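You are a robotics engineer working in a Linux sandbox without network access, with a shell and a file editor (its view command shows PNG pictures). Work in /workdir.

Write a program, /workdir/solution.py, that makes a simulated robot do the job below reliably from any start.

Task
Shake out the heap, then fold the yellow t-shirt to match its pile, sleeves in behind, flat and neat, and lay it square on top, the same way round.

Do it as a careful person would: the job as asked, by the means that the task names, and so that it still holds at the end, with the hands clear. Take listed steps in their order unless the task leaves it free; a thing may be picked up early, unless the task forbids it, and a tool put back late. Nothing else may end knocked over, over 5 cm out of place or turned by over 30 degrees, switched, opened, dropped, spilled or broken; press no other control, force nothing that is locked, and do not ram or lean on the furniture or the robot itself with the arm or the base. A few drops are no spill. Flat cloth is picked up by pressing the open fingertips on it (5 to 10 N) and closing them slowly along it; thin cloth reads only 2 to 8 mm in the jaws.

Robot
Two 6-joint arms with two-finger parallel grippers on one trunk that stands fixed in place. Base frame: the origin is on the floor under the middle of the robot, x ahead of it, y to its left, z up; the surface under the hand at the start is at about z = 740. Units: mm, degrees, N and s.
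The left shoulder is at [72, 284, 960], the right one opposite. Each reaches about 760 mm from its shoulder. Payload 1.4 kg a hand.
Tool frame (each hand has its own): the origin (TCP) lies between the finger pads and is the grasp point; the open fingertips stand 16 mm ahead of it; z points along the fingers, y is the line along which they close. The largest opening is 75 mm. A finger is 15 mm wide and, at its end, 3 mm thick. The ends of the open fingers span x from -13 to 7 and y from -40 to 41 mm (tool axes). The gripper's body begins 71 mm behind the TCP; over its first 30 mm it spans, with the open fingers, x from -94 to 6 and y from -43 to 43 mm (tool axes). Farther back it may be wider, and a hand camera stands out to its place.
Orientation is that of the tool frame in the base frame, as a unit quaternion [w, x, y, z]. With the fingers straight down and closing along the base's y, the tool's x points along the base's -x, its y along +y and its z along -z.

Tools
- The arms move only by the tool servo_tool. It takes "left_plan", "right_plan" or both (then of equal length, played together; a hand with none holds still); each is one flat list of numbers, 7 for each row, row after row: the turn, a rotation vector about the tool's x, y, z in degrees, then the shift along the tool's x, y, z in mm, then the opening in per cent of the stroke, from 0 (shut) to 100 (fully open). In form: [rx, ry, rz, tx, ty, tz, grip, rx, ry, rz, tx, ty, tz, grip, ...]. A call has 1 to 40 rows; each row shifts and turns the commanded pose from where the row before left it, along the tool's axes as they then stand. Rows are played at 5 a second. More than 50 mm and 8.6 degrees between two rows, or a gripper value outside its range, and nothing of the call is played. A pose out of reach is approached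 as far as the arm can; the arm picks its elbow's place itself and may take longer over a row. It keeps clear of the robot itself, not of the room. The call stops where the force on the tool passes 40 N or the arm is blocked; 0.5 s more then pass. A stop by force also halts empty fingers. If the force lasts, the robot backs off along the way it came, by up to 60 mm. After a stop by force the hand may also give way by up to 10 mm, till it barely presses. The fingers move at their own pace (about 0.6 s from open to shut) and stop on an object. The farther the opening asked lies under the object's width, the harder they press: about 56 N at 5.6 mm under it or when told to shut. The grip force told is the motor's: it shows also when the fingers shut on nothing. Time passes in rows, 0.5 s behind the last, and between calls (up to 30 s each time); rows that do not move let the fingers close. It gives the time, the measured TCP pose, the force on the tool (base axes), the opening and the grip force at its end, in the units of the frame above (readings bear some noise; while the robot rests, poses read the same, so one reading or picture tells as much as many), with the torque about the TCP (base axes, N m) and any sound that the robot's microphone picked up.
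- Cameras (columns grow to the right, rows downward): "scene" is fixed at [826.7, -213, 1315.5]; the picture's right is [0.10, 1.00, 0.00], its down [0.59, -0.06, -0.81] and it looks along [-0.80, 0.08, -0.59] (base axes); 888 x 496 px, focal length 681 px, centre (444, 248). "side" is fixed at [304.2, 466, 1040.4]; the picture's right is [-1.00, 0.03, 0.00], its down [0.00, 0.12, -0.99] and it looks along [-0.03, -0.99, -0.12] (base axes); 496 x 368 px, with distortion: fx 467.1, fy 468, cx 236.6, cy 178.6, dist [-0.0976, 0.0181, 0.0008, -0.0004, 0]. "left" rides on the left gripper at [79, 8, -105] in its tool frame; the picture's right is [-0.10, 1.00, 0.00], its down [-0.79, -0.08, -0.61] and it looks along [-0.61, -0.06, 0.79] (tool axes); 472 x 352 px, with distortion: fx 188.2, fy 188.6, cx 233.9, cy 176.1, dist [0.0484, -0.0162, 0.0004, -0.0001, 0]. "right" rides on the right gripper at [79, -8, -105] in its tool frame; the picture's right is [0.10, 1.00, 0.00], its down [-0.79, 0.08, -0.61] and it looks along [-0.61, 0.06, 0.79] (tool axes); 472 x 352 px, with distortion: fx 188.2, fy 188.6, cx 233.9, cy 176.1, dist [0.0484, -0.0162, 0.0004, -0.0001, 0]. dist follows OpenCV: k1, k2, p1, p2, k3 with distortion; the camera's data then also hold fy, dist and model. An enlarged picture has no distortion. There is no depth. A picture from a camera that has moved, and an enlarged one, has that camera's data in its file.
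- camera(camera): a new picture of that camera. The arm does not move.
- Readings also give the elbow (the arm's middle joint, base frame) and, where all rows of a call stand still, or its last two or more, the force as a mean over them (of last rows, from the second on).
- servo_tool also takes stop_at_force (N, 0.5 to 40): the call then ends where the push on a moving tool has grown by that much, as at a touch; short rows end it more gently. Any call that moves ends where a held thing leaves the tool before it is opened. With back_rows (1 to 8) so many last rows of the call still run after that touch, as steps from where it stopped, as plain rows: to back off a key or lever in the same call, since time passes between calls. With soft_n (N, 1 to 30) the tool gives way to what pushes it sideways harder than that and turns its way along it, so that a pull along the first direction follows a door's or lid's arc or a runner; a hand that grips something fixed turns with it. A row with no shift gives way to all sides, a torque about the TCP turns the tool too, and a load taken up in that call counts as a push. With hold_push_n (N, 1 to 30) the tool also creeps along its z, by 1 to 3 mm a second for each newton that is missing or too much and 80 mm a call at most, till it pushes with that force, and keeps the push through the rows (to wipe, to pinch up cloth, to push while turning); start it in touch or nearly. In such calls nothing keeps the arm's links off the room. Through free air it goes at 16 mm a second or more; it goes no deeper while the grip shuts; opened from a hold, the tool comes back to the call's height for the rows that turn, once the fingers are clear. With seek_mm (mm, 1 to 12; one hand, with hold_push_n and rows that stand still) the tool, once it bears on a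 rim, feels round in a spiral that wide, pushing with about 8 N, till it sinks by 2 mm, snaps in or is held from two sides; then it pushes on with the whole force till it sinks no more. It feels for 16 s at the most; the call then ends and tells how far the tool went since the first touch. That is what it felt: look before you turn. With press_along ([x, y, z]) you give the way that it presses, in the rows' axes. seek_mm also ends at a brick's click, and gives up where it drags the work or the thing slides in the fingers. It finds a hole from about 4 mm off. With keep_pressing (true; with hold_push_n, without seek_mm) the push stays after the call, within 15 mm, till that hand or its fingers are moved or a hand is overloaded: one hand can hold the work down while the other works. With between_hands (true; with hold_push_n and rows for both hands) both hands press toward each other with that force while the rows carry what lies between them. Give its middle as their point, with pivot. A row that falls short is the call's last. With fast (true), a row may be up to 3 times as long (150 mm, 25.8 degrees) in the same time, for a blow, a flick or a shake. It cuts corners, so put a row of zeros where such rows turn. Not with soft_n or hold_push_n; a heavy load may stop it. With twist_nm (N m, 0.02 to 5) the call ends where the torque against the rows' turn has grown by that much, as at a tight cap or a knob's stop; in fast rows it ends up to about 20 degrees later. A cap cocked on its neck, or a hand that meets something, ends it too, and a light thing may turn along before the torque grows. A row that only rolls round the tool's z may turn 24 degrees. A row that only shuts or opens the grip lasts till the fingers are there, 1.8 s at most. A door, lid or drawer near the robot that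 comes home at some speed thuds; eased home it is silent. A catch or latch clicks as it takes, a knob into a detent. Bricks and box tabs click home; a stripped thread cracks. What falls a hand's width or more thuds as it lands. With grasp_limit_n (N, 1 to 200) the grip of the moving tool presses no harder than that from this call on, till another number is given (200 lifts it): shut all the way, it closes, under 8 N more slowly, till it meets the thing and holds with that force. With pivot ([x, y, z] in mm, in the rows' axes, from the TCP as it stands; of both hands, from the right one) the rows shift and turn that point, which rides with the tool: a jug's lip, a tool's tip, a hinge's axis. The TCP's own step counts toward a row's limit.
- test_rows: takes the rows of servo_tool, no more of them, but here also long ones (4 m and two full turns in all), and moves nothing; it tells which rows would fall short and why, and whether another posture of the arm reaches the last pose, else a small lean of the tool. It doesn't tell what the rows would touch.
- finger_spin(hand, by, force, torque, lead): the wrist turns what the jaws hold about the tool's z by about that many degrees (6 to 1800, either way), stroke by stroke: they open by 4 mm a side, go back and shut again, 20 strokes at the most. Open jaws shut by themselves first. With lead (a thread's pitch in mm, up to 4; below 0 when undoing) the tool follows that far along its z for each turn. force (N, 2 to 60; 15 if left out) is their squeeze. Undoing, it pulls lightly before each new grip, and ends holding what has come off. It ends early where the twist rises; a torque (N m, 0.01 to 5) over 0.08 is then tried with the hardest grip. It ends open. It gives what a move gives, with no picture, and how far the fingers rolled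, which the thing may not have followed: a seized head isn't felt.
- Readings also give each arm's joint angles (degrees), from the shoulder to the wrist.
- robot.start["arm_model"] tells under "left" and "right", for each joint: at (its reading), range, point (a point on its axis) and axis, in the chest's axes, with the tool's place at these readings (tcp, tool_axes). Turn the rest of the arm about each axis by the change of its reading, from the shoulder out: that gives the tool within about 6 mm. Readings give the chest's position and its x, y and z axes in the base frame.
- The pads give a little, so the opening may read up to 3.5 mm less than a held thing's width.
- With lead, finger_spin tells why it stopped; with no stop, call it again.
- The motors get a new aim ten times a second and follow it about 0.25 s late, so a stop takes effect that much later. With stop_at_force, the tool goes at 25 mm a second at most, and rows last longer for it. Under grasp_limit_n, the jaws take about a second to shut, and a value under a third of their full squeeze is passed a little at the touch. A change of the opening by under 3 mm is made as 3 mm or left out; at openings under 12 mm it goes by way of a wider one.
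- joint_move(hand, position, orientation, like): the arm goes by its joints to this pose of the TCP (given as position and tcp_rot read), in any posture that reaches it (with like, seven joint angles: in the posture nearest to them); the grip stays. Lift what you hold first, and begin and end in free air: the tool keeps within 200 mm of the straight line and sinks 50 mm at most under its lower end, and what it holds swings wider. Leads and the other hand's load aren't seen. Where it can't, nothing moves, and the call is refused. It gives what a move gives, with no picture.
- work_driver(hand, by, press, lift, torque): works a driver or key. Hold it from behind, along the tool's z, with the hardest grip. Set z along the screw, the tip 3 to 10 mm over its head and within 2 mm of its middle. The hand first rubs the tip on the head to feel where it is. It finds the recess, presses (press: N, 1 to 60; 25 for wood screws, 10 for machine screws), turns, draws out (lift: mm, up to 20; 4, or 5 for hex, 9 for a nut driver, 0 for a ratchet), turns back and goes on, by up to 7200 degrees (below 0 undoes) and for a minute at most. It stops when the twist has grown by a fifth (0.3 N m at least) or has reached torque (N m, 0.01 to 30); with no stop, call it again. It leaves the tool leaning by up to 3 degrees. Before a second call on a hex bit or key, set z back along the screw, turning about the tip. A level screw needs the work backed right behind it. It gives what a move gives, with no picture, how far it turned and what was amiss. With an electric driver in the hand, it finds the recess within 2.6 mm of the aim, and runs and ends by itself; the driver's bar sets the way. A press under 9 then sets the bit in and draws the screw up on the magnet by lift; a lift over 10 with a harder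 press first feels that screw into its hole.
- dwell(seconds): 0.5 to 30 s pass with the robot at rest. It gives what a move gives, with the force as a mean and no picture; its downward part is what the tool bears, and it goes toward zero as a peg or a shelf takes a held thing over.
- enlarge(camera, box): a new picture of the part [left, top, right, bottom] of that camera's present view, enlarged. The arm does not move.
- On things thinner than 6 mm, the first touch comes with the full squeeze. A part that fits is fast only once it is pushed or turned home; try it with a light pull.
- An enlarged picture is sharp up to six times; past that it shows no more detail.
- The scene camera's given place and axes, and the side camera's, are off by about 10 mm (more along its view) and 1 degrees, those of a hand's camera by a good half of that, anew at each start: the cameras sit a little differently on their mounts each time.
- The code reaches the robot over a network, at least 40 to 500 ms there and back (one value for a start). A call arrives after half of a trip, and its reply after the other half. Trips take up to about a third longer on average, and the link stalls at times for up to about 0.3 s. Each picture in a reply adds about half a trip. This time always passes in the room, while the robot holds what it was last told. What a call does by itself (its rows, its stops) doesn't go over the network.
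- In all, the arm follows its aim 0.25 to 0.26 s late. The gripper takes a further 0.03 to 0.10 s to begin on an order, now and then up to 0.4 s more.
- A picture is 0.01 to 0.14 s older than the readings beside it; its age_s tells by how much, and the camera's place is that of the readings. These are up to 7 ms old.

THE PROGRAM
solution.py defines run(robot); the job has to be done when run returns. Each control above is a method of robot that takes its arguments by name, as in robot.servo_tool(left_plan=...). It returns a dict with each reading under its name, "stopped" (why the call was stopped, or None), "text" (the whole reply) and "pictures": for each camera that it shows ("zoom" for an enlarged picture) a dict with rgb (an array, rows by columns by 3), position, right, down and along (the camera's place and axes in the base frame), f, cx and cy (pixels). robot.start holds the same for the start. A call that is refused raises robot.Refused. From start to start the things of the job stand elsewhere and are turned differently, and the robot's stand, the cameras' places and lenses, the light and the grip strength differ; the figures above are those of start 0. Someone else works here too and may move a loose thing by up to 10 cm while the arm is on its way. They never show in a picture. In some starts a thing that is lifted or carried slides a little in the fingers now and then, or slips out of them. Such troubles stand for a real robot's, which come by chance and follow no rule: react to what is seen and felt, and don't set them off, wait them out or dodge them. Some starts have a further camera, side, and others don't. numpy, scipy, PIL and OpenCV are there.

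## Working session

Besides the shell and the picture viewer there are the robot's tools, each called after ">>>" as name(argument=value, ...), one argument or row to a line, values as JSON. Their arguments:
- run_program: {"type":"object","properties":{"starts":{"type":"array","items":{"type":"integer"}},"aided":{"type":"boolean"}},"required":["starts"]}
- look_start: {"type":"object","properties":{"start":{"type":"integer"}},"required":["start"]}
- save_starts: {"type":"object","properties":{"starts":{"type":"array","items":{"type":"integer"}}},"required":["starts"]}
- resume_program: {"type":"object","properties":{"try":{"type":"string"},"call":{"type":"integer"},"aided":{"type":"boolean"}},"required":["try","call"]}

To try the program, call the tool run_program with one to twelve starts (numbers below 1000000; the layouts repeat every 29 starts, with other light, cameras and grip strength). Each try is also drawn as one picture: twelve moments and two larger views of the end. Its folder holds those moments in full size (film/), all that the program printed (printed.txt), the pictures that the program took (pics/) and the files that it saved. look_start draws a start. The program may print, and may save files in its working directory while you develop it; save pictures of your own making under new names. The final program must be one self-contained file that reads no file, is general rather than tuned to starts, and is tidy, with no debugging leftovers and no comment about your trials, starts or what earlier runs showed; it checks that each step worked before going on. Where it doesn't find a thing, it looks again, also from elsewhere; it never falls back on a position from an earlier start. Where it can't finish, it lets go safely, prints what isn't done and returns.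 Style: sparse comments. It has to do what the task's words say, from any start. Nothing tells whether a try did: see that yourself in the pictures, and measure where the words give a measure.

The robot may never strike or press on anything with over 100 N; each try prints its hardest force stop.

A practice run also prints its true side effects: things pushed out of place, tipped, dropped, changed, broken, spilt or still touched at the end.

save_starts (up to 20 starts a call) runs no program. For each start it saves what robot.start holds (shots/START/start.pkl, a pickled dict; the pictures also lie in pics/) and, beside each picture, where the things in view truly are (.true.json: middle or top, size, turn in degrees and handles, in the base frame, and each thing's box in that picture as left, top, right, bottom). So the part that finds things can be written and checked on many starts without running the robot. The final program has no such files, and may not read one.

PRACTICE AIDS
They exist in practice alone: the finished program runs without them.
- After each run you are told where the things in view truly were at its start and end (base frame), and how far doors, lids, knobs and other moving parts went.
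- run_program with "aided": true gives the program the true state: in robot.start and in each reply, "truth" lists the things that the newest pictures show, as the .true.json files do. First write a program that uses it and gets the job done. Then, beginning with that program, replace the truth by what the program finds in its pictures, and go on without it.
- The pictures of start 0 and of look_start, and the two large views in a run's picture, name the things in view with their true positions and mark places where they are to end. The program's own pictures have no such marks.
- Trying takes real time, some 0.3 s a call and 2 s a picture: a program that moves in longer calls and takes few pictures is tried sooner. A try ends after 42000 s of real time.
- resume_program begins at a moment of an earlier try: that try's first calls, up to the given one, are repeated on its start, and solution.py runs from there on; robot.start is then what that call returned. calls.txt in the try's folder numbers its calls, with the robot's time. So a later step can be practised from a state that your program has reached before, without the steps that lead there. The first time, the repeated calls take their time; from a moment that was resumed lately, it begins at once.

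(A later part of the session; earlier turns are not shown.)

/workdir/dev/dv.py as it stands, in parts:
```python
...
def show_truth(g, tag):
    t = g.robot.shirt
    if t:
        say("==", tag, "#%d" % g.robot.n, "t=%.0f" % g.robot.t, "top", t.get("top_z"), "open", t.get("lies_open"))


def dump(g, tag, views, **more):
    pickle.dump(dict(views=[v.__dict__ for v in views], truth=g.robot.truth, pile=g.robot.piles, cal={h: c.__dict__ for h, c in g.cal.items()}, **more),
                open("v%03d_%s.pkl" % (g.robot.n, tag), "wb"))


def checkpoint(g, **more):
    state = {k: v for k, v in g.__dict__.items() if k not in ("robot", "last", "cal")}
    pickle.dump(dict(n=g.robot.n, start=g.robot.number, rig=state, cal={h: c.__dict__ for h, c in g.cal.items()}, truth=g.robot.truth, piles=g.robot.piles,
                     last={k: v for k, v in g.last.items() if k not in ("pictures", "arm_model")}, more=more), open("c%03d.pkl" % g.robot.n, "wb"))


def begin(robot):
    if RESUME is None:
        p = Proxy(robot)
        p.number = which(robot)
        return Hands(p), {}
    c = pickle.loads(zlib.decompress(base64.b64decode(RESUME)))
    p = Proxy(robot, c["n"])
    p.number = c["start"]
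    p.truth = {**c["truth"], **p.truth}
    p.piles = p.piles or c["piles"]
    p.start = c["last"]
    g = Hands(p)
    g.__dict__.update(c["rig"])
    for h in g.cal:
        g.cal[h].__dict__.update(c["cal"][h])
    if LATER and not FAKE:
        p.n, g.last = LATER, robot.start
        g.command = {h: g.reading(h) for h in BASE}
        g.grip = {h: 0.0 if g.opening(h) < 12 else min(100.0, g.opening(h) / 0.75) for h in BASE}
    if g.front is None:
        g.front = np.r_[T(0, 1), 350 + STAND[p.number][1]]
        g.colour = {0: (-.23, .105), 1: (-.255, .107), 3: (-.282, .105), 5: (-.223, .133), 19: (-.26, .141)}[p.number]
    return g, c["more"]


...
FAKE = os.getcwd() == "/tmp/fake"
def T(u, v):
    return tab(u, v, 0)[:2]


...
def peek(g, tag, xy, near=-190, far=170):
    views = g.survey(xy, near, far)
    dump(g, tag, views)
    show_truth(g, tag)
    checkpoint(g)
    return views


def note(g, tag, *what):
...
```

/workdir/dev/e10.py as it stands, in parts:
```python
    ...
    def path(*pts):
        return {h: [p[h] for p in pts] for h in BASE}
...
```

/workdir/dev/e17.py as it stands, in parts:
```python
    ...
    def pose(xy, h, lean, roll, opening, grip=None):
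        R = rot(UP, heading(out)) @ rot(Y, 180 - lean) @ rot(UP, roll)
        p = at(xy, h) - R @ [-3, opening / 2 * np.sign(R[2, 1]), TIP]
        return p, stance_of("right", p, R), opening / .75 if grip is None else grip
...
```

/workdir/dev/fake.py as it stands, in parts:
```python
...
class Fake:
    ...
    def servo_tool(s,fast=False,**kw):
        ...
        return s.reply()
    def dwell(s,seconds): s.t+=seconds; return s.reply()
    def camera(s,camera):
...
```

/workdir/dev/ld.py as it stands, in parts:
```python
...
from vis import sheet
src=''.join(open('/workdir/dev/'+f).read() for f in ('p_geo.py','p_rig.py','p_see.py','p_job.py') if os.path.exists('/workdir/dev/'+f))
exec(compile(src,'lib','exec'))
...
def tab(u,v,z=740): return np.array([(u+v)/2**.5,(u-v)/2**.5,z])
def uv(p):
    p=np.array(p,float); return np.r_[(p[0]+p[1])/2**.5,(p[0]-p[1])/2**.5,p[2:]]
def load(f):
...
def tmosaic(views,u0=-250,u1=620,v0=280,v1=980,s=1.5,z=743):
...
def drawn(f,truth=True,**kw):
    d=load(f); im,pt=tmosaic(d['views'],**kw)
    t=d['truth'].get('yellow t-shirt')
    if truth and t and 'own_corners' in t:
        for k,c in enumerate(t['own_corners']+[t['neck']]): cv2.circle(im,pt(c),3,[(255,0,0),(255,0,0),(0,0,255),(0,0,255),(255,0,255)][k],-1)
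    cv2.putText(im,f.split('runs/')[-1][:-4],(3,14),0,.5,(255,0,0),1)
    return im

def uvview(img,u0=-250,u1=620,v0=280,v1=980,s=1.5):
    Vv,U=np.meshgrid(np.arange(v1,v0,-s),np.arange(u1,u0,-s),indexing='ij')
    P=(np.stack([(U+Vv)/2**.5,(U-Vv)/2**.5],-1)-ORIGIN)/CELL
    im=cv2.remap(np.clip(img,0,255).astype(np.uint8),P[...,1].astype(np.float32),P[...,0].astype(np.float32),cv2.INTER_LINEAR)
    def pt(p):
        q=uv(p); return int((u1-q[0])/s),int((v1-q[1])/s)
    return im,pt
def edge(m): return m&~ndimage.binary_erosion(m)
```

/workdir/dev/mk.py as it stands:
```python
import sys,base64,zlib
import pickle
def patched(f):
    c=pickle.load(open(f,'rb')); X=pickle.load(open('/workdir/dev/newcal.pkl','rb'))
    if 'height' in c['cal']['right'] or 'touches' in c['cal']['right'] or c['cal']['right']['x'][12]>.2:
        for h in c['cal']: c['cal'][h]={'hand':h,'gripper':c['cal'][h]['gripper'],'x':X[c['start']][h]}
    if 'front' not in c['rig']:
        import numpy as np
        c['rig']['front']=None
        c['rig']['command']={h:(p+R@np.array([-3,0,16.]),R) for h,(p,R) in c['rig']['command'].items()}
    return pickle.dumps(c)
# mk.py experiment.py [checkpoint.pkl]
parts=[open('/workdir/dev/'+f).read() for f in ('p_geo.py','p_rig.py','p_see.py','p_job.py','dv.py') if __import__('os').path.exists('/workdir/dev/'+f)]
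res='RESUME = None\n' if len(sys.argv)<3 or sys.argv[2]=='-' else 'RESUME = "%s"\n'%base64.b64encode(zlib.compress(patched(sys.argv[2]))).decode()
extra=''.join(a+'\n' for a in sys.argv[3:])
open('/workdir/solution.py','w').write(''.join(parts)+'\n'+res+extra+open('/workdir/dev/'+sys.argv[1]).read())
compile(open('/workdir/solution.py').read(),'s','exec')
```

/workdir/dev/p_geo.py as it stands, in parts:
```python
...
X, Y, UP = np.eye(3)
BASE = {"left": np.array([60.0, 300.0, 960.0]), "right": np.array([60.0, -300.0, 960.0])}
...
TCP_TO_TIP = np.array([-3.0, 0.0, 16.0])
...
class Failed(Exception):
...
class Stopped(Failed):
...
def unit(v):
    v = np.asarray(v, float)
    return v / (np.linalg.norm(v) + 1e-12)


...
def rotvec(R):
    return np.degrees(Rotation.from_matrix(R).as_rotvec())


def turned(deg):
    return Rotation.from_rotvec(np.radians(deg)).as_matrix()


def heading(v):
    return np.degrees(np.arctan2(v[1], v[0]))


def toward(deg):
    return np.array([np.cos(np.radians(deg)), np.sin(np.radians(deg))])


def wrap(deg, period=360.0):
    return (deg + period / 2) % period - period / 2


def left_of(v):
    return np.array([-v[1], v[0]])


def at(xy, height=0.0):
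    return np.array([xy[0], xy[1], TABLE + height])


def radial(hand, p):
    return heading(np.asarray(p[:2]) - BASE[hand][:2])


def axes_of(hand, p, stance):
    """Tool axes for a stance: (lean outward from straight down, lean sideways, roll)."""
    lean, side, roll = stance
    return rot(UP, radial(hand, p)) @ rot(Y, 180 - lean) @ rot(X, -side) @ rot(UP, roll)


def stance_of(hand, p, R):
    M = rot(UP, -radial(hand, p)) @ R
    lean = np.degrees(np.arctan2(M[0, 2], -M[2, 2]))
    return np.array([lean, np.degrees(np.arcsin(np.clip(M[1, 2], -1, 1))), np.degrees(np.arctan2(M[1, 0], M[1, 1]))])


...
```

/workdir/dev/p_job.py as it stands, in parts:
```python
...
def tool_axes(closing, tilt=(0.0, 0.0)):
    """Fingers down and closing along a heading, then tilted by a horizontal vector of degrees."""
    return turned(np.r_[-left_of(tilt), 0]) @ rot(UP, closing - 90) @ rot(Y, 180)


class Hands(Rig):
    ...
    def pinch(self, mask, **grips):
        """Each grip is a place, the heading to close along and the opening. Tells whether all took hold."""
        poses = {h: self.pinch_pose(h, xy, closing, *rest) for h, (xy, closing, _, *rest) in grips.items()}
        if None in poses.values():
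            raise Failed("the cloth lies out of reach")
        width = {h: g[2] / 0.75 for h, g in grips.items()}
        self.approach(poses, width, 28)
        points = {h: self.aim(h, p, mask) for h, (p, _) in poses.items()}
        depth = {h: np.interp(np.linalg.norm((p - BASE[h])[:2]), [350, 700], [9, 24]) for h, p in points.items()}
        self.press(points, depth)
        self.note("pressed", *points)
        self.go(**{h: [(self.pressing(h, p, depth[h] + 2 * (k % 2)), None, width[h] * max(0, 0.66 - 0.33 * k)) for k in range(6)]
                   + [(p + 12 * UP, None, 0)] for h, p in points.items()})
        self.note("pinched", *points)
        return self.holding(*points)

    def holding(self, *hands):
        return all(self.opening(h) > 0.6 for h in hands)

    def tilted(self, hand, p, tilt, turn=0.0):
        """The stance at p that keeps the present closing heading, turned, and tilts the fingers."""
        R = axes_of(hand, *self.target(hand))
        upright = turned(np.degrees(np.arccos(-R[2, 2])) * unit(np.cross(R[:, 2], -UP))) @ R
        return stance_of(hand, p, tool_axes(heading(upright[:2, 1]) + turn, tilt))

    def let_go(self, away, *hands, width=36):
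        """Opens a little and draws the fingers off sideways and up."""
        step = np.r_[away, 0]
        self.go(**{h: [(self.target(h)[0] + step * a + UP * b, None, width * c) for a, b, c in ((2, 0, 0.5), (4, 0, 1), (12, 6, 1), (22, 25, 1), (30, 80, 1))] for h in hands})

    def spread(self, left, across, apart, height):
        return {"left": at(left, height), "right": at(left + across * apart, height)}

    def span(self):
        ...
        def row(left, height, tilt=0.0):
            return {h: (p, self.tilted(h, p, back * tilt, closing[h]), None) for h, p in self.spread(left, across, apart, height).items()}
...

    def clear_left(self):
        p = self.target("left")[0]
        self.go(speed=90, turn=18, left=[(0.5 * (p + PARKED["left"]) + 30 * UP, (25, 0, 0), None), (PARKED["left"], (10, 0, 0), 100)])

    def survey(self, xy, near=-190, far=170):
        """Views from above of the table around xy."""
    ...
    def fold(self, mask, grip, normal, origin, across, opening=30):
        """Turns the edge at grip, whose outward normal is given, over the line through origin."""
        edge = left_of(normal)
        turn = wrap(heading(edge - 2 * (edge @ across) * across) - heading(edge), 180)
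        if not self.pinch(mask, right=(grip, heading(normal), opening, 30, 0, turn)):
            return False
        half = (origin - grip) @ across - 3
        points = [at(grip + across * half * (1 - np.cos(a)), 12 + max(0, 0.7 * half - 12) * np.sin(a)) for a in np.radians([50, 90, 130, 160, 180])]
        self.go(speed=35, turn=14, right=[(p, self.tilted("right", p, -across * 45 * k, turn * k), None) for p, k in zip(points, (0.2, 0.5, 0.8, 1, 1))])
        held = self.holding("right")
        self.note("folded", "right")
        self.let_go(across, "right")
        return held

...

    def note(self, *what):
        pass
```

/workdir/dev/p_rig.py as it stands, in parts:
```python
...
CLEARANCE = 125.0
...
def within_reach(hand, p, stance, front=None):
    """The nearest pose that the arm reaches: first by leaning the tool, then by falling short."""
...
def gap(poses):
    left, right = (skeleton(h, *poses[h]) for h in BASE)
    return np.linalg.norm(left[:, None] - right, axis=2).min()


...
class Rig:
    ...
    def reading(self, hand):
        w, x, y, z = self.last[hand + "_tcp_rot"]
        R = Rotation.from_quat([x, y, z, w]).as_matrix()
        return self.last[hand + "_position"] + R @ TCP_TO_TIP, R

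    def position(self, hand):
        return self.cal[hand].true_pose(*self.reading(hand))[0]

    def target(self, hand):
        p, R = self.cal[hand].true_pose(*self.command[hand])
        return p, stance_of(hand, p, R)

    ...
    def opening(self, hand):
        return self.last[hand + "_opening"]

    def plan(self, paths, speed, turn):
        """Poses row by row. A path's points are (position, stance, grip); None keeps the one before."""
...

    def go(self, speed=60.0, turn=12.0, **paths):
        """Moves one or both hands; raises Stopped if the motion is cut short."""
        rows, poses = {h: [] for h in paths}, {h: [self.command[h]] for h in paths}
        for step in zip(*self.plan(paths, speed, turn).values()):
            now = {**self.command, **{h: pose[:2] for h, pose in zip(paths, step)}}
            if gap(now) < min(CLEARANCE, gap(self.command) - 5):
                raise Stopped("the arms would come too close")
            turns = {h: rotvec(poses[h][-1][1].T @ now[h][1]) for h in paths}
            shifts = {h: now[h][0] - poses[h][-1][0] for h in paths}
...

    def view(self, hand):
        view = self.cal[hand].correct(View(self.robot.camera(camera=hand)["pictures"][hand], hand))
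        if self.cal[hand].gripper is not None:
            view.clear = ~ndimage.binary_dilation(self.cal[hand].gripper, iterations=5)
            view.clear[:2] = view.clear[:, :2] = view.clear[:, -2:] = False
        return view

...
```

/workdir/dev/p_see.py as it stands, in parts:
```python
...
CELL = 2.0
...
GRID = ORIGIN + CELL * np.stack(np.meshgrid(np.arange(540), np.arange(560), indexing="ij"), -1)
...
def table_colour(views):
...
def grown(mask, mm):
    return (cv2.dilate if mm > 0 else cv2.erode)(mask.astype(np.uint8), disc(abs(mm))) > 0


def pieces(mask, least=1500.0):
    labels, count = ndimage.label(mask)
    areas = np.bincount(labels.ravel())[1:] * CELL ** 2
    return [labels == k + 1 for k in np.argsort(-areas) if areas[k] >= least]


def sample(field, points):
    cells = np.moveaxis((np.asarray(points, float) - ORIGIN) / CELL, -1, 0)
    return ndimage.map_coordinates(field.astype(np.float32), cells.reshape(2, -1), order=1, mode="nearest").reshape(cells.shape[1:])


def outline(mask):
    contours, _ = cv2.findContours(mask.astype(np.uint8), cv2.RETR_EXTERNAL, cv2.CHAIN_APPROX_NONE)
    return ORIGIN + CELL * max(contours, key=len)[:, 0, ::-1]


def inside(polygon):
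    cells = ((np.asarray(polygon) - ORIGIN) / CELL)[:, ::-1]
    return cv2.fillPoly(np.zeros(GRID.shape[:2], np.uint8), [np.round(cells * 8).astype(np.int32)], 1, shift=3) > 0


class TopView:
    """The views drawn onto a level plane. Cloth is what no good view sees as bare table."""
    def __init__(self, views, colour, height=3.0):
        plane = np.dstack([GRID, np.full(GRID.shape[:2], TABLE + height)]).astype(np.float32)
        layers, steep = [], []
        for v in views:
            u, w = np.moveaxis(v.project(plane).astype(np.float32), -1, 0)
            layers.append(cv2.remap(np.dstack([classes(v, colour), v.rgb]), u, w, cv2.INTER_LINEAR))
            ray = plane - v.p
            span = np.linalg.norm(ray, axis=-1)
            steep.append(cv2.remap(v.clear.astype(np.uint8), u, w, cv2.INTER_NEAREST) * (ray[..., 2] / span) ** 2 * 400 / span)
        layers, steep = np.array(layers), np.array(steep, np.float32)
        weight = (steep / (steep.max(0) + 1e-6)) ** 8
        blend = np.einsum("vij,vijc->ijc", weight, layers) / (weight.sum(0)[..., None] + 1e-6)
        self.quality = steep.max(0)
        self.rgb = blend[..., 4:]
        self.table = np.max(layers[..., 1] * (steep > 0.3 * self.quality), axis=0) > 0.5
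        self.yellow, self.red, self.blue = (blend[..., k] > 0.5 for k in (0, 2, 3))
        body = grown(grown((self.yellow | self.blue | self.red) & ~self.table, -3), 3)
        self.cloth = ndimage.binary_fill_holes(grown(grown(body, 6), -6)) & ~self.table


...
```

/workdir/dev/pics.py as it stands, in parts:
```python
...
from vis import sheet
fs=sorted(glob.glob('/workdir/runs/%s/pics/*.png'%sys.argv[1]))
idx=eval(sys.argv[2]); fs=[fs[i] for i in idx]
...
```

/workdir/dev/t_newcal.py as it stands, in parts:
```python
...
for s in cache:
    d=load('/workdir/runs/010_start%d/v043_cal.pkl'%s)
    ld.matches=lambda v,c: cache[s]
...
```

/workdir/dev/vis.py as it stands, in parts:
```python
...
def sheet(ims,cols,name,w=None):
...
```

```bash
cd /workdir/dev && cp p_job.py old/p_job_1.py && cp p_rig.py old/p_rig_3.py && python3 - <<'E'
s=open('p_rig.py').read()
old=s[s.index("    def go(self"):s.index("    def view(self")]
new='''    def rows(self, paths, speed, turn):
        """The servo rows of each hand, and the commanded pose after each row."""
        rows, poses = {h: [] for h in paths}, {h: [self.command[h]] for h in paths}
        for step in zip(*self.plan(paths, speed, turn).values()):
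            now = {**self.command, **{h: pose[:2] for h, pose in zip(paths, step)}}
            if gap(now) < min(CLEARANCE, gap(self.command) - 5):
                raise Stopped("the arms would come too close")
            turns = {h: rotvec(poses[h][-1][1].T @ now[h][1]) for h in paths}
            shifts = {h: now[h][0] - poses[h][-1][0] for h in paths}
            parts = 1 + int(max(max(np.linalg.norm(turns[h]) / 25, np.linalg.norm(shifts[h]) / 140) for h in paths))
            for h, (_, _, grip) in zip(paths, step):
                for _ in range(parts):
                    p, R = poses[h][-1]
                    spin, shift = turns[h] / parts, shifts[h] / parts
                    rows[h].append([*spin, *(R.T @ shift + TCP_TO_TIP - turned(spin) @ TCP_TO_TIP), grip])
                    poses[h].append((p + shift, R @ turned(spin)))
        return rows, poses

    def possible(self, **paths):
        try:
            rows, _ = self.rows(paths, 110.0, 24.0)
            reply = self.robot.test_rows(**{h + "_plan": np.ravel(r[:40]).tolist() for h, r in rows.items()})
        except (Failed, self.robot.Refused):
            return False
        return "fall short" not in reply["text"]

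    def go(self, speed=60.0, turn=12.0, **paths):
        """Moves one or both hands; raises Stopped if the motion is cut short."""
        rows, poses = self.rows(paths, speed, turn)
        for first in range(0, len(next(iter(rows.values()))), 40):
            part = {h: np.array(r[first:first + 40]) for h, r in rows.items()}
            every = np.vstack(list(part.values()))
            fast = np.linalg.norm(every[:, :3], axis=1).max() > 8.5 or np.linalg.norm(every[:, 3:6], axis=1).max() > 49
            self.last = self.robot.servo_tool(fast=bool(fast), **{h + "_plan": r.ravel().tolist() for h, r in part.items()})
            short = re.search(r"out of reach, approached as far as the arm can: row (\\d+)", self.last["text"])
            for h, r in part.items():
                done = min(int(short.group(1)), len(r)) if short else len(r)
                self.command[h], self.grip[h] = poses[h][first + done], r[done - 1, 6]
                if self.last["stopped"]:
                    self.command[h] = self.reading(h)
                    self.grip[h] = 0.0 if self.opening(h) < 12 else min(100.0, self.opening(h) / 0.75)
            if short or self.last["stopped"]:
                raise Stopped(self.last["stopped"] or "a pose was out of reach")

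'''
open('p_rig.py','w').write(s.replace(old,new))
s=open('p_see.py').read()
s+='''

def extreme(points, direction):
    """The middle of the points that lie farthest along a direction."""
    reach = points @ unit(direction)
    tip = points[reach.argmax()]
    return points[(reach > reach.max() - 3) & (np.linalg.norm(points - tip, axis=1) < 20)].mean(0)


def distances(mask):
    """Signed distance to the mask's edge, positive outside."""
    inner, outer = (cv2.distanceTransform(m.astype(np.uint8), cv2.DIST_L2, 5) for m in (mask, ~mask))
    return CELL * np.where(mask, 0.5 - inner, outer - 0.5)


# Half the outline of a flat t-shirt: across from its middle, and down from beside the neck.
HALF = np.array([(0, 15), (30, 12), (48, 0), (125, 38), (230, 100), (174, 168), (141, 152), (140, 390), (0, 390)], float)
EDGES = ("neck", "neck", "shoulder", "sleeve", "sleeve", "sleeve", "side", "hem")
HEM, PRINT = HALF[7], np.array([0.0, 80.0])
TRACE = [(name, sign, p * [sign, 1]) for sign in (1, -1) for name, a, b in zip(EDGES, HALF, HALF[1:])
         for p in np.linspace(a, b, int(np.linalg.norm(b - a) / 12) + 1, endpoint=False)]
PART, SIDE, POINTS = (np.array(column) for column in zip(*TRACE))


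class Shape:
    """A flat t-shirt's place on the table."""

    def __init__(self, neck, down):
        self.neck, self.down, self.across = np.asarray(neck, float), unit(down), left_of(unit(down))

    def place(self, points):
        return self.neck + np.asarray(points, float) @ [self.across, self.down]

    def local(self, points):
        return (points - self.neck) @ np.transpose([self.across, self.down])

    def area(self):
        return inside(self.place(np.vstack([HALF, HALF[::-1] * [-1, 1]])))


def fit_shirt(mask, flower):
    """The flat t-shirt whose outline follows the mask best, with the misfit at each point of that outline."""
    field, middle = distances(mask), np.array([0.0, 190.0])
    weight = np.where(PART == "sleeve", 0.5, 1.0)
    centres = GRID[mask].mean(0) + np.mgrid[-72:73:12, -72:73:12].reshape(2, -1).T

    def cost(centres, angle, limit):
        shape = Shape((0, 0), toward(angle))
        off = np.abs(sample(field, centres[:, None] + shape.place(POINTS - middle)))
        total = np.minimum(off, limit) @ weight / weight.sum()
        if flower is not None:
            total += 0.15 * np.linalg.norm(centres + shape.place(PRINT - middle) - flower, axis=1)
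        return total

    coarse = np.array([cost(centres, angle, 30) for angle in range(0, 360, 6)])
    starts = np.argsort(coarse.min(1))[:6]
    best = min((minimize(lambda x: cost(x[None, :2], x[2], 20)[0], x, method="Nelder-Mead",
                         options=dict(initial_simplex=x + np.vstack([np.zeros(3), np.diag([6, 6, 3])]), xatol=0.3, fatol=0.02))
                for x in (np.r_[centres[coarse[k].argmin()], 6.0 * k] for k in starts)), key=lambda r: r.fun)
    shape = Shape(best.x[:2] - toward(best.x[2]) * middle[1], toward(best.x[2]))
    shape.off, shape.cost = sample(field, shape.place(POINTS)), best.fun
    return shape
'''
open('p_see.py','w').write(s)
E
cat > t_fit.py <<'E'
from ld import *
import time
ims=[]
for f in [f for p in sys.argv[1].split(',') for f in sorted(glob.glob('/workdir/runs/'+p+'*.pkl'))]:
    d=load(f); V=d['views']
    top=TopView(V,table_colour(V),4)
    m=min(pieces(top.cloth,8000),key=lambda m:np.linalg.norm(GRID[m].mean(0)-tab(100,550)[:2]))
    red=top.red&m
    fl=GRID[red].mean(0) if red.sum()*4>200 else None
    t=time.time(); S=fit_shirt(m,fl); t=time.time()-t
    sc=float(sys.argv[3]) if len(sys.argv)>3 else 1.6
    im,pt=tmosaic(V,-220,480,280,880,sc)
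    for p,o in zip(S.place(POINTS),S.off): cv2.circle(im,pt(p),2,(0,0,255) if abs(o)<10 else (255,0,0),-1)
    tr=d['truth'].get('yellow t-shirt')
    if tr and 'own_corners' in tr:
        for k,c in enumerate(tr['own_corners']+[tr['neck']]): cv2.circle(im,pt(c),4,[(0,0,0),(0,0,0),(0,255,255),(0,255,255),(255,0,255)][k],-1)
    cv2.putText(im,f.split('runs/')[-1][:-4],(3,14),0,.5,(255,0,0),1)
    print(f.split('runs/')[-1][:-4],'area %.2f cost %.1f'%(m.sum()/S.area().sum(),S.cost),'print',fl is not None,{n:[int(np.abs(S.off[(PART==n)&(SIDE==s)]).mean()) for s in (1,-1)] for n in dict.fromkeys(EDGES)},'%.1fs'%t)
    ims.append(im)
sheet(ims,int(sys.argv[2]),'a')
E
ls ../runs/01[014]*/*.pkl | grep -v '/c' | grep -v cal; python3 t_fit.py '010_start*/v*laid,011_start0/v098,022_start0/v,021_start0/v' 3
```

```text
../runs/010_start0/v077_hung.pkl
../runs/010_start0/v089_laid.pkl
../runs/010_start1/v055_hung.pkl
../runs/010_start1/v067_laid.pkl
../runs/010_start19/v060_hung.pkl
../runs/010_start19/v072_laid.pkl
../runs/010_start3/v055_hung.pkl
../runs/010_start3/v067_laid.pkl
../runs/010_start4/v055_hung.pkl
../runs/010_start4/v067_laid.pkl
../runs/010_start5/v074_hung.pkl
../runs/010_start5/v086_laid.pkl
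../runs/011_start0/v098_start.pkl
../runs/011_start0/v114_hung.pkl
../runs/014_start0/v127_laid.pkl
010_start0/v089_laid area 0.63 cost 14.7 print True {'neck': [44, 46], 'shoulder': [38, 44], 'sleeve': [76, 12], 'side': [16, 7], 'hem': [57, 55]} 0.1s
010_start1/v067_laid area 0.27 cost 15.6 print False {'neck': [7, 3], 'shoulder': [3, 1], 'sleeve': [34, 105], 'side': [82, 180], 'hem': [196, 238]} 0.1s
010_start19/v072_laid area 0.15 cost 17.9 print True {'neck': [6, 32], 'shoulder': [29, 86], 'sleeve': [70, 158], 'side': [36, 176], 'hem': [141, 203]} 0.1s
010_start3/v067_laid area 0.50 cost 15.5 print True {'neck': [5, 5], 'shoulder': [15, 4], 'sleeve': [59, 12], 'side': [137, 47], 'hem': [199, 150]} 0.1s
010_start4/v067_laid area 0.32 cost 17.1 print True {'neck': [7, 3], 'shoulder': [35, 10], 'sleeve': [21, 66], 'side': [92, 124], 'hem': [200, 217]} 0.1s
010_start5/v086_laid area 0.65 cost 11.2 print False {'neck': [111, 111], 'shoulder': [125, 99], 'sleeve': [85, 30], 'side': [8, 4], 'hem': [2, 3]} 0.1s
011_start0/v098_start area 0.58 cost 15.4 print True {'neck': [44, 46], 'shoulder': [39, 44], 'sleeve': [85, 12], 'side': [30, 6], 'hem': [57, 54]} 0.1s
022_start0/v151_laid area 0.87 cost 9.0 print False {'neck': [26, 17], 'shoulder': [31, 9], 'sleeve': [44, 9], 'side': [5, 2], 'hem': [9, 2]} 0.1s
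021_start0/v133_before area 0.85 cost 9.1 print True {'neck': [1, 2], 'shoulder': [2, 10], 'sleeve': [3, 65], 'side': [2, 5], 'hem': [18, 24]} 0.1s
```

View /workdir/v/a.jpg

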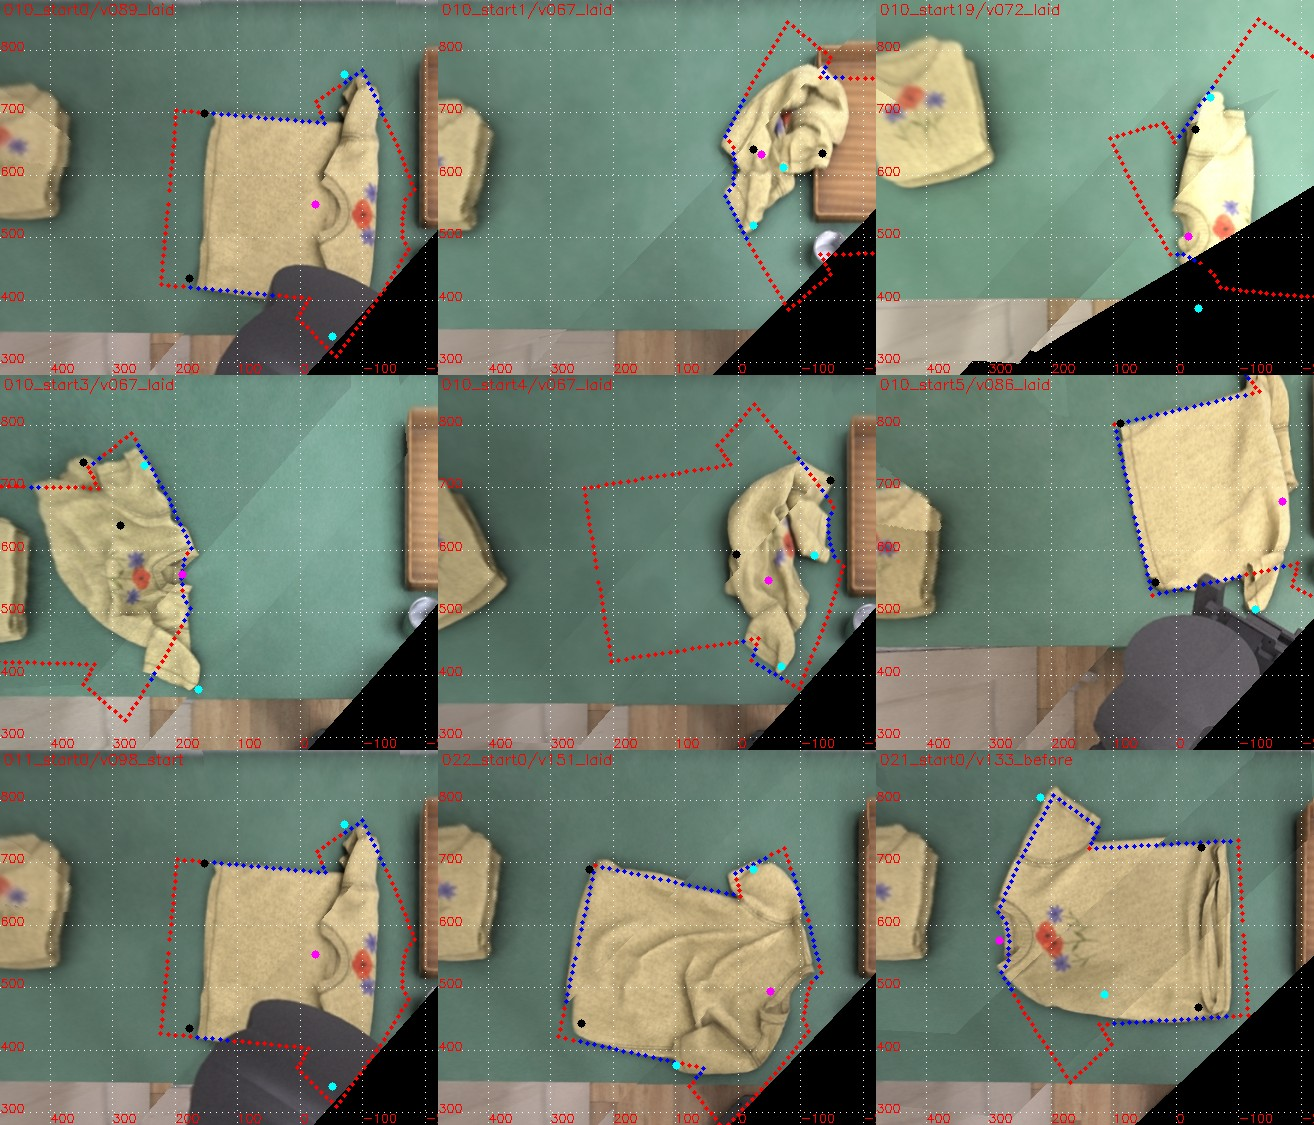

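```bash
cd /workdir/dev && cat >> p_see.py <<'E'


def front_edge(surface):
    """The table's edge that faces the robot, as a unit normal into the table and its distance."""
    rim = outline(surface)
    best = 0
    for angle in np.arange(-80, 80, 0.5):
        depth = rim @ toward(angle)
        near = np.percentile(depth, 2)
        on = np.abs(depth - near - 4) < 6
        if on.sum() > best:
            best, points = on.sum(), rim[on]
    normal = np.linalg.svd(points - points.mean(0), full_matrices=False)[2][1]
    normal *= np.sign(normal @ points[0])
    return np.r_[normal, np.mean(points @ normal)]


class Box:
    """A folded shirt's outline: its middle, the way its collar points, its width and its length."""

    def __init__(self, mask, collar):
        rim = outline(mask)
        angle = cv2.minAreaRect(rim.astype(np.float32))[2]
        self.collar = toward(heading(collar) + wrap(angle - heading(collar), 90))
        self.across = left_of(self.collar)
        low, high = np.percentile(rim @ np.transpose([self.across, self.collar]), [6, 94], axis=0)
        self.middle = (low + high) / 2 @ [self.across, self.collar]
        self.size = high - low
        self.fill = mask.sum() * CELL ** 2 / np.prod(self.size)

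    def place(self, across, along):
        return self.middle + across * self.across + along * self.collar
E
cat > t_bench.py <<'E'
from ld import *
ims=[]
for s in (0,1,3,4,5,19):
    d=load('/workdir/runs/010_start%d/v043_cal.pkl'%s); V=d['views']
    col=table_colour(V); top=TopView(V,col,3)
    surf=pieces(ndimage.binary_fill_holes(grown(grown(top.table,-4),4)|top.cloth))[0]
    f=front_edge(surf)
    hi=TopView(V,col,30)
    P=pieces(hi.cloth,8000)
    print(s,'front',heading(f).round(1),f[2].round(),[(uv(b.middle).round().tolist(),b.size.round().tolist(),round(b.fill,2),round(heading(b.collar)),int((hi.red&m).sum()*4),int((hi.blue&m).sum()*4)) for m in P for b in [Box(m,f[:2])]],'truth',uv(d['pile']['centre']).round(),d['pile']['yaw']+90)
    im,pt=uvview(top.rgb,-400,700,250,1000,2.5)
    for m,c in ((surf,(255,255,255)),(top.table,(255,0,0)),(hi.cloth,(0,0,255))):
        e=uvview(m*255.,-400,700,250,1000,2.5)[0]>127; im[edge(e)]=c
    ims.append(im)
sheet(ims,3,'a')
E
python3 t_bench.py
```

```text
0 front -45.5 270.0 [([440.0, 629.0], [148.0, 181.0], np.float64(0.95), -48, 760, 452), ([89.0, 442.0], [134.0, 168.0], np.float64(0.86), -66, 4, 0)] truth [471. 641. 770.] -46.0
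1 front -135.0 418.0 [([470.0, 609.0], [187.0, 164.0], np.float64(0.95), -143, 728, 508), ([158.0, 453.0], [164.0, 135.0], np.float64(0.86), -157, 204, 52)] truth [484. 619. 770.] -51.0
3 front -135.0 466.0 [([498.0, 543.0], [194.0, 164.0], np.float64(0.93), -132, 636, 432), ([113.0, 462.0], [168.0, 133.0], np.float64(0.87), -159, 224, 24)] truth [509. 546. 770.] -42.0
4 front -44.5 280.0 [([464.0, 578.0], [166.0, 209.0], np.float64(0.94), -11, 780, 512), ([106.0, 452.0], [133.0, 168.0], np.float64(0.86), -67, 164, 0)] truth [479. 590. 770.] -12.0
5 front -134.7 518.0 [([453.0, 586.0], [191.0, 158.0], np.float64(0.96), -135, 784, 508), ([62.0, 550.0], [172.0, 132.0], np.float64(0.87), -166, 136, 0)] truth [455. 604. 770.] -44.0
19 front -43.2 303.0 [([374.0, 685.0], [166.0, 200.0], np.float64(0.94), -27, 736, 468), ([14.0, 501.0], [135.0, 167.0], np.float64(0.88), -64, 0, 0)] truth [377. 697. 770.] -28.0
```

View /workdir/v/a.jpg

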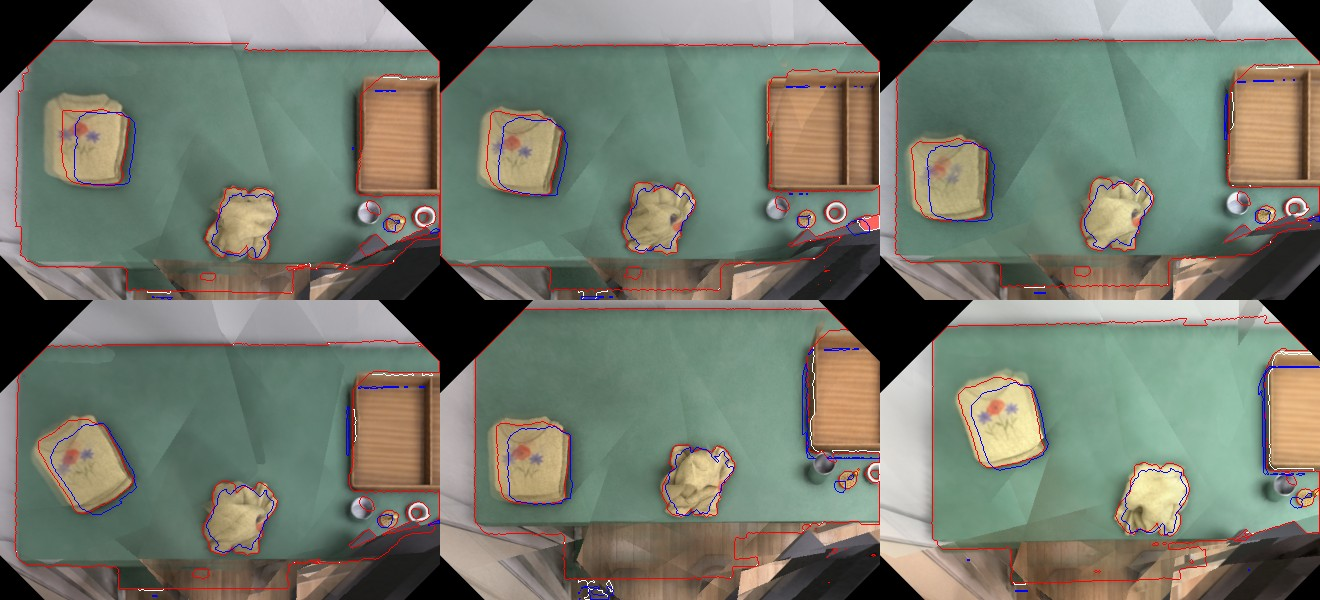

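```bash
cd /workdir/dev && python3 - <<'E'
s=open('p_see.py').read()
s=s.replace("""        self.table = np.max(layers[..., 1] * (steep > 0.3 * self.quality), axis=0) > 0.5
""","""        good = steep > 0.3 * self.quality
        self.table = np.max(layers[..., 1] * good, axis=0) > 0.5
        self.surely_table = np.sum((layers[..., 1] > 0.5) * good, axis=0) > 0.8 * good.sum(0)
""")
old=s[s.index("def front_edge"):s.index("class Box")]
s=s.replace(old,'''def front_edge(surface):
    """The table's edge that faces the robot, as a unit normal into the table and its distance."""
    rim = outline(surface)
    best = 0
    for angle in np.arange(-80, 80, 0.5):
        into = toward(angle)
        facing = rim[(sample(surface, rim + 25 * into) > 0.5) & (sample(surface, rim - 25 * into) < 0.5)]
        counts = np.convolve(np.histogram(facing @ into, np.arange(150, 600, 2))[0], np.ones(4), "same")
        if counts.max() > best:
            best, points = counts.max(), facing[np.abs(facing @ into - 150 - 2 * counts.argmax()) < 6]
    normal = np.linalg.svd(points - points.mean(0), full_matrices=False)[2][1]
    normal *= np.sign(normal @ points[0])
    return np.r_[normal, np.mean(points @ normal)]


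''')
open('p_see.py','w').write(s)
E
sed -i 's/surf=pieces.*/surf=pieces(grown(grown(top.surely_table,-4),4))[0]/' t_bench.py && python3 t_bench.py | cut -c1-60
```

```text
0 front -45.4 346.0 [([440.0, 629.0], [148.0, 181.0], np.flo
1 front -45.1 356.0 [([470.0, 609.0], [164.0, 187.0], np.flo
3 front -45.2 366.0 [([498.0, 543.0], [164.0, 194.0], np.flo
4 front -45.0 355.0 [([464.0, 578.0], [166.0, 209.0], np.flo
5 front -44.6 446.0 [([453.0, 586.0], [158.0, 191.0], np.flo
19 front -44.5 406.0 [([374.0, 685.0], [166.0, 200.0], np.fl
```

```bash
cd /workdir/dev && python3 - <<'E'
s=open('p_job.py').read()
a=s.index("    def spread(self"); b=s.index("    def clear_left")
s=s[:a]+'''    def closing(self, hand):
        R = axes_of(hand, *self.target(hand))
        upright = turned(np.degrees(np.arccos(-R[2, 2])) * unit(np.cross(R[:, 2], -UP))) @ R
        return heading(upright[:2, 1])

    def take_line(self):
        """Notes how far apart the hands hold the cloth and how they stand to the line between them."""
        line = (self.position("right") - self.position("left"))[:2]
        self.apart = np.linalg.norm(line)
        self.twist = {h: self.closing(h) - heading(line) for h in BASE}

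    def line(self, left, back, height):
        """Both hands holding the cloth square to back, the left one over left."""
        across = -left_of(back)
        points = {"left": at(left, height), "right": at(left + across * self.apart, height)}
        stances = {h: stance_of(h, p, tool_axes(heading(across) + self.twist[h])) for h, p in points.items()}
        stances["left"] = (30, np.interp(left @ self.along, [0, 150], [-25, 0]), np.clip(stances["left"][2], -30, 20))
        return {h: (points[h], stances[h], None) for h in BASE}

    def both(self, rows):
        return {h: [row[h] for row in rows] for h in BASE}

    def span(self):
        return np.linalg.norm(self.position("left") - self.position("right"))

    def stretch(self, middle, back, height, step):
        """Draws the hands apart until the cloth holds them back."""
        while self.apart < 520:
            self.apart += step
            self.go(**self.both([self.line(middle + left_of(back) * self.apart / 2, back, height)]))
            deficit = np.linalg.norm(self.target("left")[0] - self.target("right")[0]) - self.span()
            self.note("stretch", self.apart, self.span())
            if deficit > 16 or not self.holding(*BASE):
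                break
        self.apart = self.span() + 2

    def lane(self, inset, back):
        """Where the middle of the held edge comes to lie: as far from the pile as the arms and the clutter allow."""
        for u in range(-140, 80, 15):
            middle = self.along * u + self.into * (self.edge + inset)
            left = middle + left_of(back) * self.apart / 2
            room = np.linspace(middle + left_of(back) * 150, middle - left_of(back) * 230, 40) - back * 45
            rows = [self.line(left + back * 200, back, 170), self.line(left + back * 40, back, 30), self.line(left, back, 5)]
            if not sample(self.clutter, room).any() and np.allclose(within_reach("left", *rows[-1]["left"][:2], self.front)[0], at(left, 5)):
                if self.possible(**self.both(rows)):
                    return middle
        raise Failed("there is no room to lay the shirt out")

    def shake_and_lay(self, inset, angle, step):
        """Lifts what both hands hold, stretches and shakes it, and draws it out over the table."""
        back, drop = toward(heading(self.along) - angle), HEM[1]
        self.take_line()
        now = {h: self.target(h)[0] for h in BASE}
        over = self.along * 230 + self.into * (self.edge + inset + 20)
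        shift = np.r_[(over - (now["left"] + now["right"])[:2] / 2) * 0.3, 140]
        row = lambda middle, height: self.line(middle + left_of(back) * self.apart / 2, back, height)
        self.go(speed=55, **self.both([{h: (now[h] + shift, None, None) for h in BASE}, row(over, drop + 40)]))
        self.stretch(over, back, drop + 40, step)
        self.note("hung", *BASE)
        if not self.holding(*BASE):
            raise Failed("the shirt slipped out of the fingers")
        self.go(speed=140, turn=20, **self.both([row(over, drop + 120), row(over, drop + 25)] * 2 + [row(over, drop + 50)]))
        end = self.lane(inset, back)
        drop = np.interp(self.apart, [300, 400], [drop, drop - 70])
        start = end + back * (drop + 65)
        self.note("lane", end, self.apart)
        self.go(speed=25, **self.both([row(start, drop + 50)]))
        self.go(speed=42, **self.both([row(start - back * 12, drop - 50), row(end + back * drop * 0.6, drop * 0.42),
                                       row(end + back * 50, 28), row(end, 6)]))
        self.note("laid", *BASE)
        held = self.holding(*BASE)
        self.let_go(*BASE)
        self.clear_left()
        return held

'''+s[b:]
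a=s.index("    def tilted("); b=s.index("    def closing")
s=s[:a]+'''    def tilted(self, hand, p, tilt, turn=0.0):
        """The stance at p that keeps the present closing heading, turned, and tilts the fingers."""
        return stance_of(hand, p, tool_axes(self.closing(hand) + turn, tilt))

    def let_go(self, *hands, width=36):
        """Opens a little and draws the fingers back and up."""
        paths = {}
        for h in hands:
            p, stance = self.target(h)
            out = -axes_of(h, p, stance)[:, 2]
            paths[h] = [(p + out * a + UP * b, None, width * c) for a, b, c in ((2, 0, 0.6), (4, 0, 1), (12, 2, 1), (30, 8, 1), (55, 30, 1))]
        self.go(**paths)

'''+s[b:]
s=s.replace('self.let_go(across, "right")','self.let_go("right")')
s=s.replace("""width[h] * max(0, 0.66 - 0.33 * k)) for k in range(6)]""","""width[h] * max(0, 0.6 - 0.4 * k)) for k in range(4)]""").replace("2 * (k % 2)","3 * (k % 2)")
s=s.replace('''    def note(self''','''    def learn_bench(self, views):
        self.colour = table_colour(views)
        top = TopView(views, self.colour)
        self.front = front_edge(pieces(grown(grown(top.surely_table, -4), 4))[0])
        self.into, self.along, self.edge = self.front[:2], left_of(self.front[:2]), self.front[2]
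        raised = TopView(views, self.colour, 30)
        boxes = [(Box(m, self.into), m) for m in pieces(raised.cloth, 12000) if (raised.yellow & m).sum() > 0.7 * m.sum()]
        if len(boxes) < 2:
            raise Failed("the heap and the pile were not both found")
        self.pile, pile = max(boxes, key=lambda b: b[0].fill + (raised.blue & b[1]).sum() * 1e-3)
        self.pile_area = grown(pile, 14)
        heap = next(m for _, m in boxes if m is not pile)
        self.middle = GRID[heap].mean(0)
        self.clutter = grown(grown(~top.table & (top.quality > 0.2) & (GRID @ self.into > self.edge + 50) & ~grown(heap, 45), -6), 6)

    def see_shirt(self, views):
        self.top = TopView(views, self.colour, 4)
        found = pieces(self.top.cloth & ~grown(self.clutter, 10), 8000)
        if not found:
            raise Failed("the shirt is not to be seen")
        self.mask = min(found, key=lambda m: np.linalg.norm(GRID[m] - self.middle, axis=1).min())
        self.middle = GRID[self.mask].mean(0)
        self.rim = outline(self.mask)

    def corner(self, direction, inset=15.0):
        return extreme(self.rim, direction) - unit(direction) * inset

    def pinch_both(self, left, right, outward):
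        return self.pinch(self.mask, left=(left, radial("left", left) + 90, 30, 25), right=(right, heading(outward), 30, 45, 0, -40))

    def note(self''')
open('p_job.py','w').write(s)

s=open('mk.py').read()
s=s.replace("    return pickle.dumps(c)","""    if 'clutter' not in c['rig']:
        import ld
        g=ld.Hands.__new__(ld.Hands); g.learn_bench(ld.load('/workdir/runs/010_start%d/v043_cal.pkl'%c['start'])['views'])
        c['rig'].update(g.__dict__); c['rig']['pile']=g.pile.__dict__
    return pickle.dumps(c)""")
open('mk.py','w').write(s)
s=open('dv.py').read()
s=s.replace("""if k not in ("robot", "last", "cal")}""","""if k not in ("robot", "last", "cal", "top", "shape")}
    state["pile"] = g.pile.__dict__""")
s=s.replace("""    g.__dict__.update(c["rig"])
""","""    g.__dict__.update(c["rig"])
    g.pile = Box.__new__(Box)
    g.pile.__dict__.update(c["rig"]["pile"])
""")
s=s.replace("""    views = g.survey(xy, near, far)
    dump(g, tag, views)
    show_truth(g, tag)
""","""    views = g.survey(xy, near, far)
    dump(g, tag, views)
    show_truth(g, tag)
    if FAKE:
        views = FAKE_VIEWS(tag)
    g.see_shirt(views)
""")
s+='''def FAKE_VIEWS(tag):
    import sys
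    sys.path.insert(0, "/workdir/dev")
    import ld, json
    table = json.load(open("/workdir/dev/fakeviews.json"))
    return ld.load("/workdir/runs/" + table.get(tag, table["default"]))["views"]


'''
open('dv.py','w').write(s)
s=open('fake.py').read()
s=s.replace("    def dwell","    def test_rows(s,**kw): return dict(text='every row is in reach')\n    def dwell")
open('fake.py','w').write(s)
E
echo '{"heap":"010_start3/v043_cal.pkl","default":"022_start0/v151_laid.pkl"}' > fakeviews.json
cat > e24.py <<'E'


def run(robot):
    g, _ = begin(robot)
    peek(g, "heap", g.middle, -100, 100)
    d = g.into - g.along
    if g.pinch_both(g.corner(-d), g.corner(d), d):
        g.shake_and_lay(170, 3, 50)
    peek(g, "lay1", T(60, 560))
    a, b = g.along - g.into, g.along + g.into
    if g.pinch_both(g.corner(a), g.corner(b), b):
        g.shake_and_lay(165, 12, 20)
    peek(g, "lay2", T(90, 570))
E
python3 mk.py e24.py ../runs/010_start3/c043.pkl && python3 fake.py 3; cut -c1-150 /tmp/fake/log.txt | grep -v stretch
```

```text
start 3 time 115.29999999999991
== heap #47 t=47 top 852.0 open 0.21
    aim left [0. 0.] 1.0 [ 6.6 -4.2  1.2]
    aim right [0. 0.] 1.0 [ 1.4 -3.3  0.2]
pressed  #54 t=52.9 l uv [169.7 389.8 701.9] err [2.2 7.8 1.1] F [ 0.   0.  43.8] open 30.0 st [24.1  0.   0. ]
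pressed  #54 t=52.9 r uv [ 46.3 526.9 707.1] err [-1.5  3.8  0.1] F [ 0.   0.  31.9] open 30.0 st [ 0.1 -0.1 -6.3]
pinched  #55 t=54.7 l uv [168.1 397.9 756.2] err [1.9 7.6 1.2] F [0. 0. 0.] open 3 st [24.2  0.   0. ]
pinched  #55 t=54.7 r uv [ 46.5 526.6 752.1] err [-1.3  3.5  0.1] F [0. 0. 0.] open 3 st [ 0.2 -0.1 -6.3]
hung     #63 t=62.7 l uv [ 242.2  300.2 1171.5] err [-0.5  6.9  1.4] F [0. 0. 0.] open 3 st [ 45.   0. -30.]
hung     #63 t=62.7 r uv [ 212.5  820.8 1171.6] err [-1.   1.4  1.5] F [0. 0. 0.] open 3 st [ 78.   -0.  -51.4]
    lane [ 299.3 -457.5] 523.42
laid     #67 t=69.5 l uv [-95.1 281.2 745.2] err [ 2.2  7.1 -0.7] F [0.  0.  0.3] open 3 st [ 30. -25. -30.]
laid     #67 t=69.5 r uv [-129.2  799.3  749. ] err [-2.7  2.7  2.9] F [0. 0. 0.] open 3 st [  6.   -0.  -80.9]
== lay1 #76 t=78 top 852.0 open 0.21
    aim left [0. 0.] 1.0 [ 6.6 -4.4  1.8]
    aim right [0. 0.] 1.0 [ 1.4 -4.4  0.6]
pressed  #83 t=84.3 l uv [248.3 426.6 701.6] err [2.2 7.9 1.7] F [ 0.   0.  46.2] open 30.0 st [29.6  0.   0. ]
pressed  #83 t=84.3 r uv [203.1 671.3 701.8] err [-2.3  4.6  0.5] F [ 0.   0.  45.5] open 30.0 st [ 19.2 -23.2  53.7]
pinched  #84 t=86.1 l uv [247.7 438.5 757.3] err [1.8 7.8 1.7] F [0. 0. 0.] open 3 st [29.6  0.   0. ]
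pinched  #84 t=86.1 r uv [208.8 677.  756. ] err [-2.1  4.3  0.5] F [0. 0. 0.] open 3 st [ 19.2 -23.2  53.7]
hung     #99 t=99.5 l uv [ 282.6  303.4 1171.8] err [-0.5  7.   1.7] F [0. 0. 0.] open 3 st [46.5  0.   7.3]
hung     #99 t=99.5 r uv [ 172.1  807.5 1171.7] err [-0.9  1.1  1.6] F [0. 0. 0.] open 3 st [70.5 -0.  50.2]
    lane [ 327.7 -422.2] 518.05
laid     #103 t=106.5 l uv [ -9.9 284.6 745.7] err [ 2.2  7.3 -0.2] F [0. 0. 0.] open 3 st [ 30.  -25.  -27.1]
laid     #103 t=106.5 r uv [-124.3  786.3  748.8] err [-2.7  2.7  2.7] F [0. 0. 0.] open 3 st [ 9.  -0.  23.5]
== lay2 #112 t=115 top 852.0 open 0.21
```

>>> resume_program(
  try="010_start3",
  call=43,
  aided=true,
)

```text
start 3: the program ran to its end; ended at 114 s after 52 calls; force stops 0; side effects: none; picture: runs/024_start3/film.png
truly, at the start (base frame, mm): yellow t-shirt middle [398.0, -245.0, 773.0], its own corners (two of the hem, then the upper outer ends) [[473.0, -299.0, 750.0], [434.0, -225.0, 741.0], [389.0, -142.0, 745.0], [367.0, -335.0, 741.0]], the middle of its top edge [311.0, -214.0, 745.0], 21% lying open; steel pot middle [198.0, -467.0, 768.0], turned 135.0 degrees; door middle [475.0, 546.0, 999.0], turned to 0.0 degrees (shut 0.0, open 100.0); brass sieve middle [136.0, -508.0, 764.0], turned 135.0 degrees; door lever middle [679.0, 342.0, 1021.0], turned to -0.0 degrees (shut 0.0, open 40.0); splash ring middle [98.0, -567.0, 747.0], turned 135.0 degrees; washer lid middle [19.0, -589.0, 750.0], turned 135.0 degrees; wooden caddy middle [251.0, -675.0, 756.0], turned -135.0 degrees
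truly, at the end (base frame, mm): yellow t-shirt middle [463.0, -306.0, 743.0], its own corners (two of the hem, then the upper outer ends) [[379.0, -536.0, 744.0], [237.0, -305.0, 751.0], [419.0, -69.0, 747.0], [671.0, -428.0, 747.0]], the middle of its top edge [599.0, -202.0, 742.0], 98% lying open; door middle [475.0, 546.0, 999.0], turned to 0.0 degrees (shut 0.0, open 100.0); door lever middle [679.0, 342.0, 1021.0], turned to -0.0 degrees (shut 0.0, open 40.0)
truly, parts that move: door turns from 0 (shut) to 100 (open) degrees: 0 at the start, 0 to 0 on the way, 0 at the end; door lever turns from 0 (shut) to 40 (open) degrees: -0 at the start, -0 to -0 on the way, -0 at the end
```

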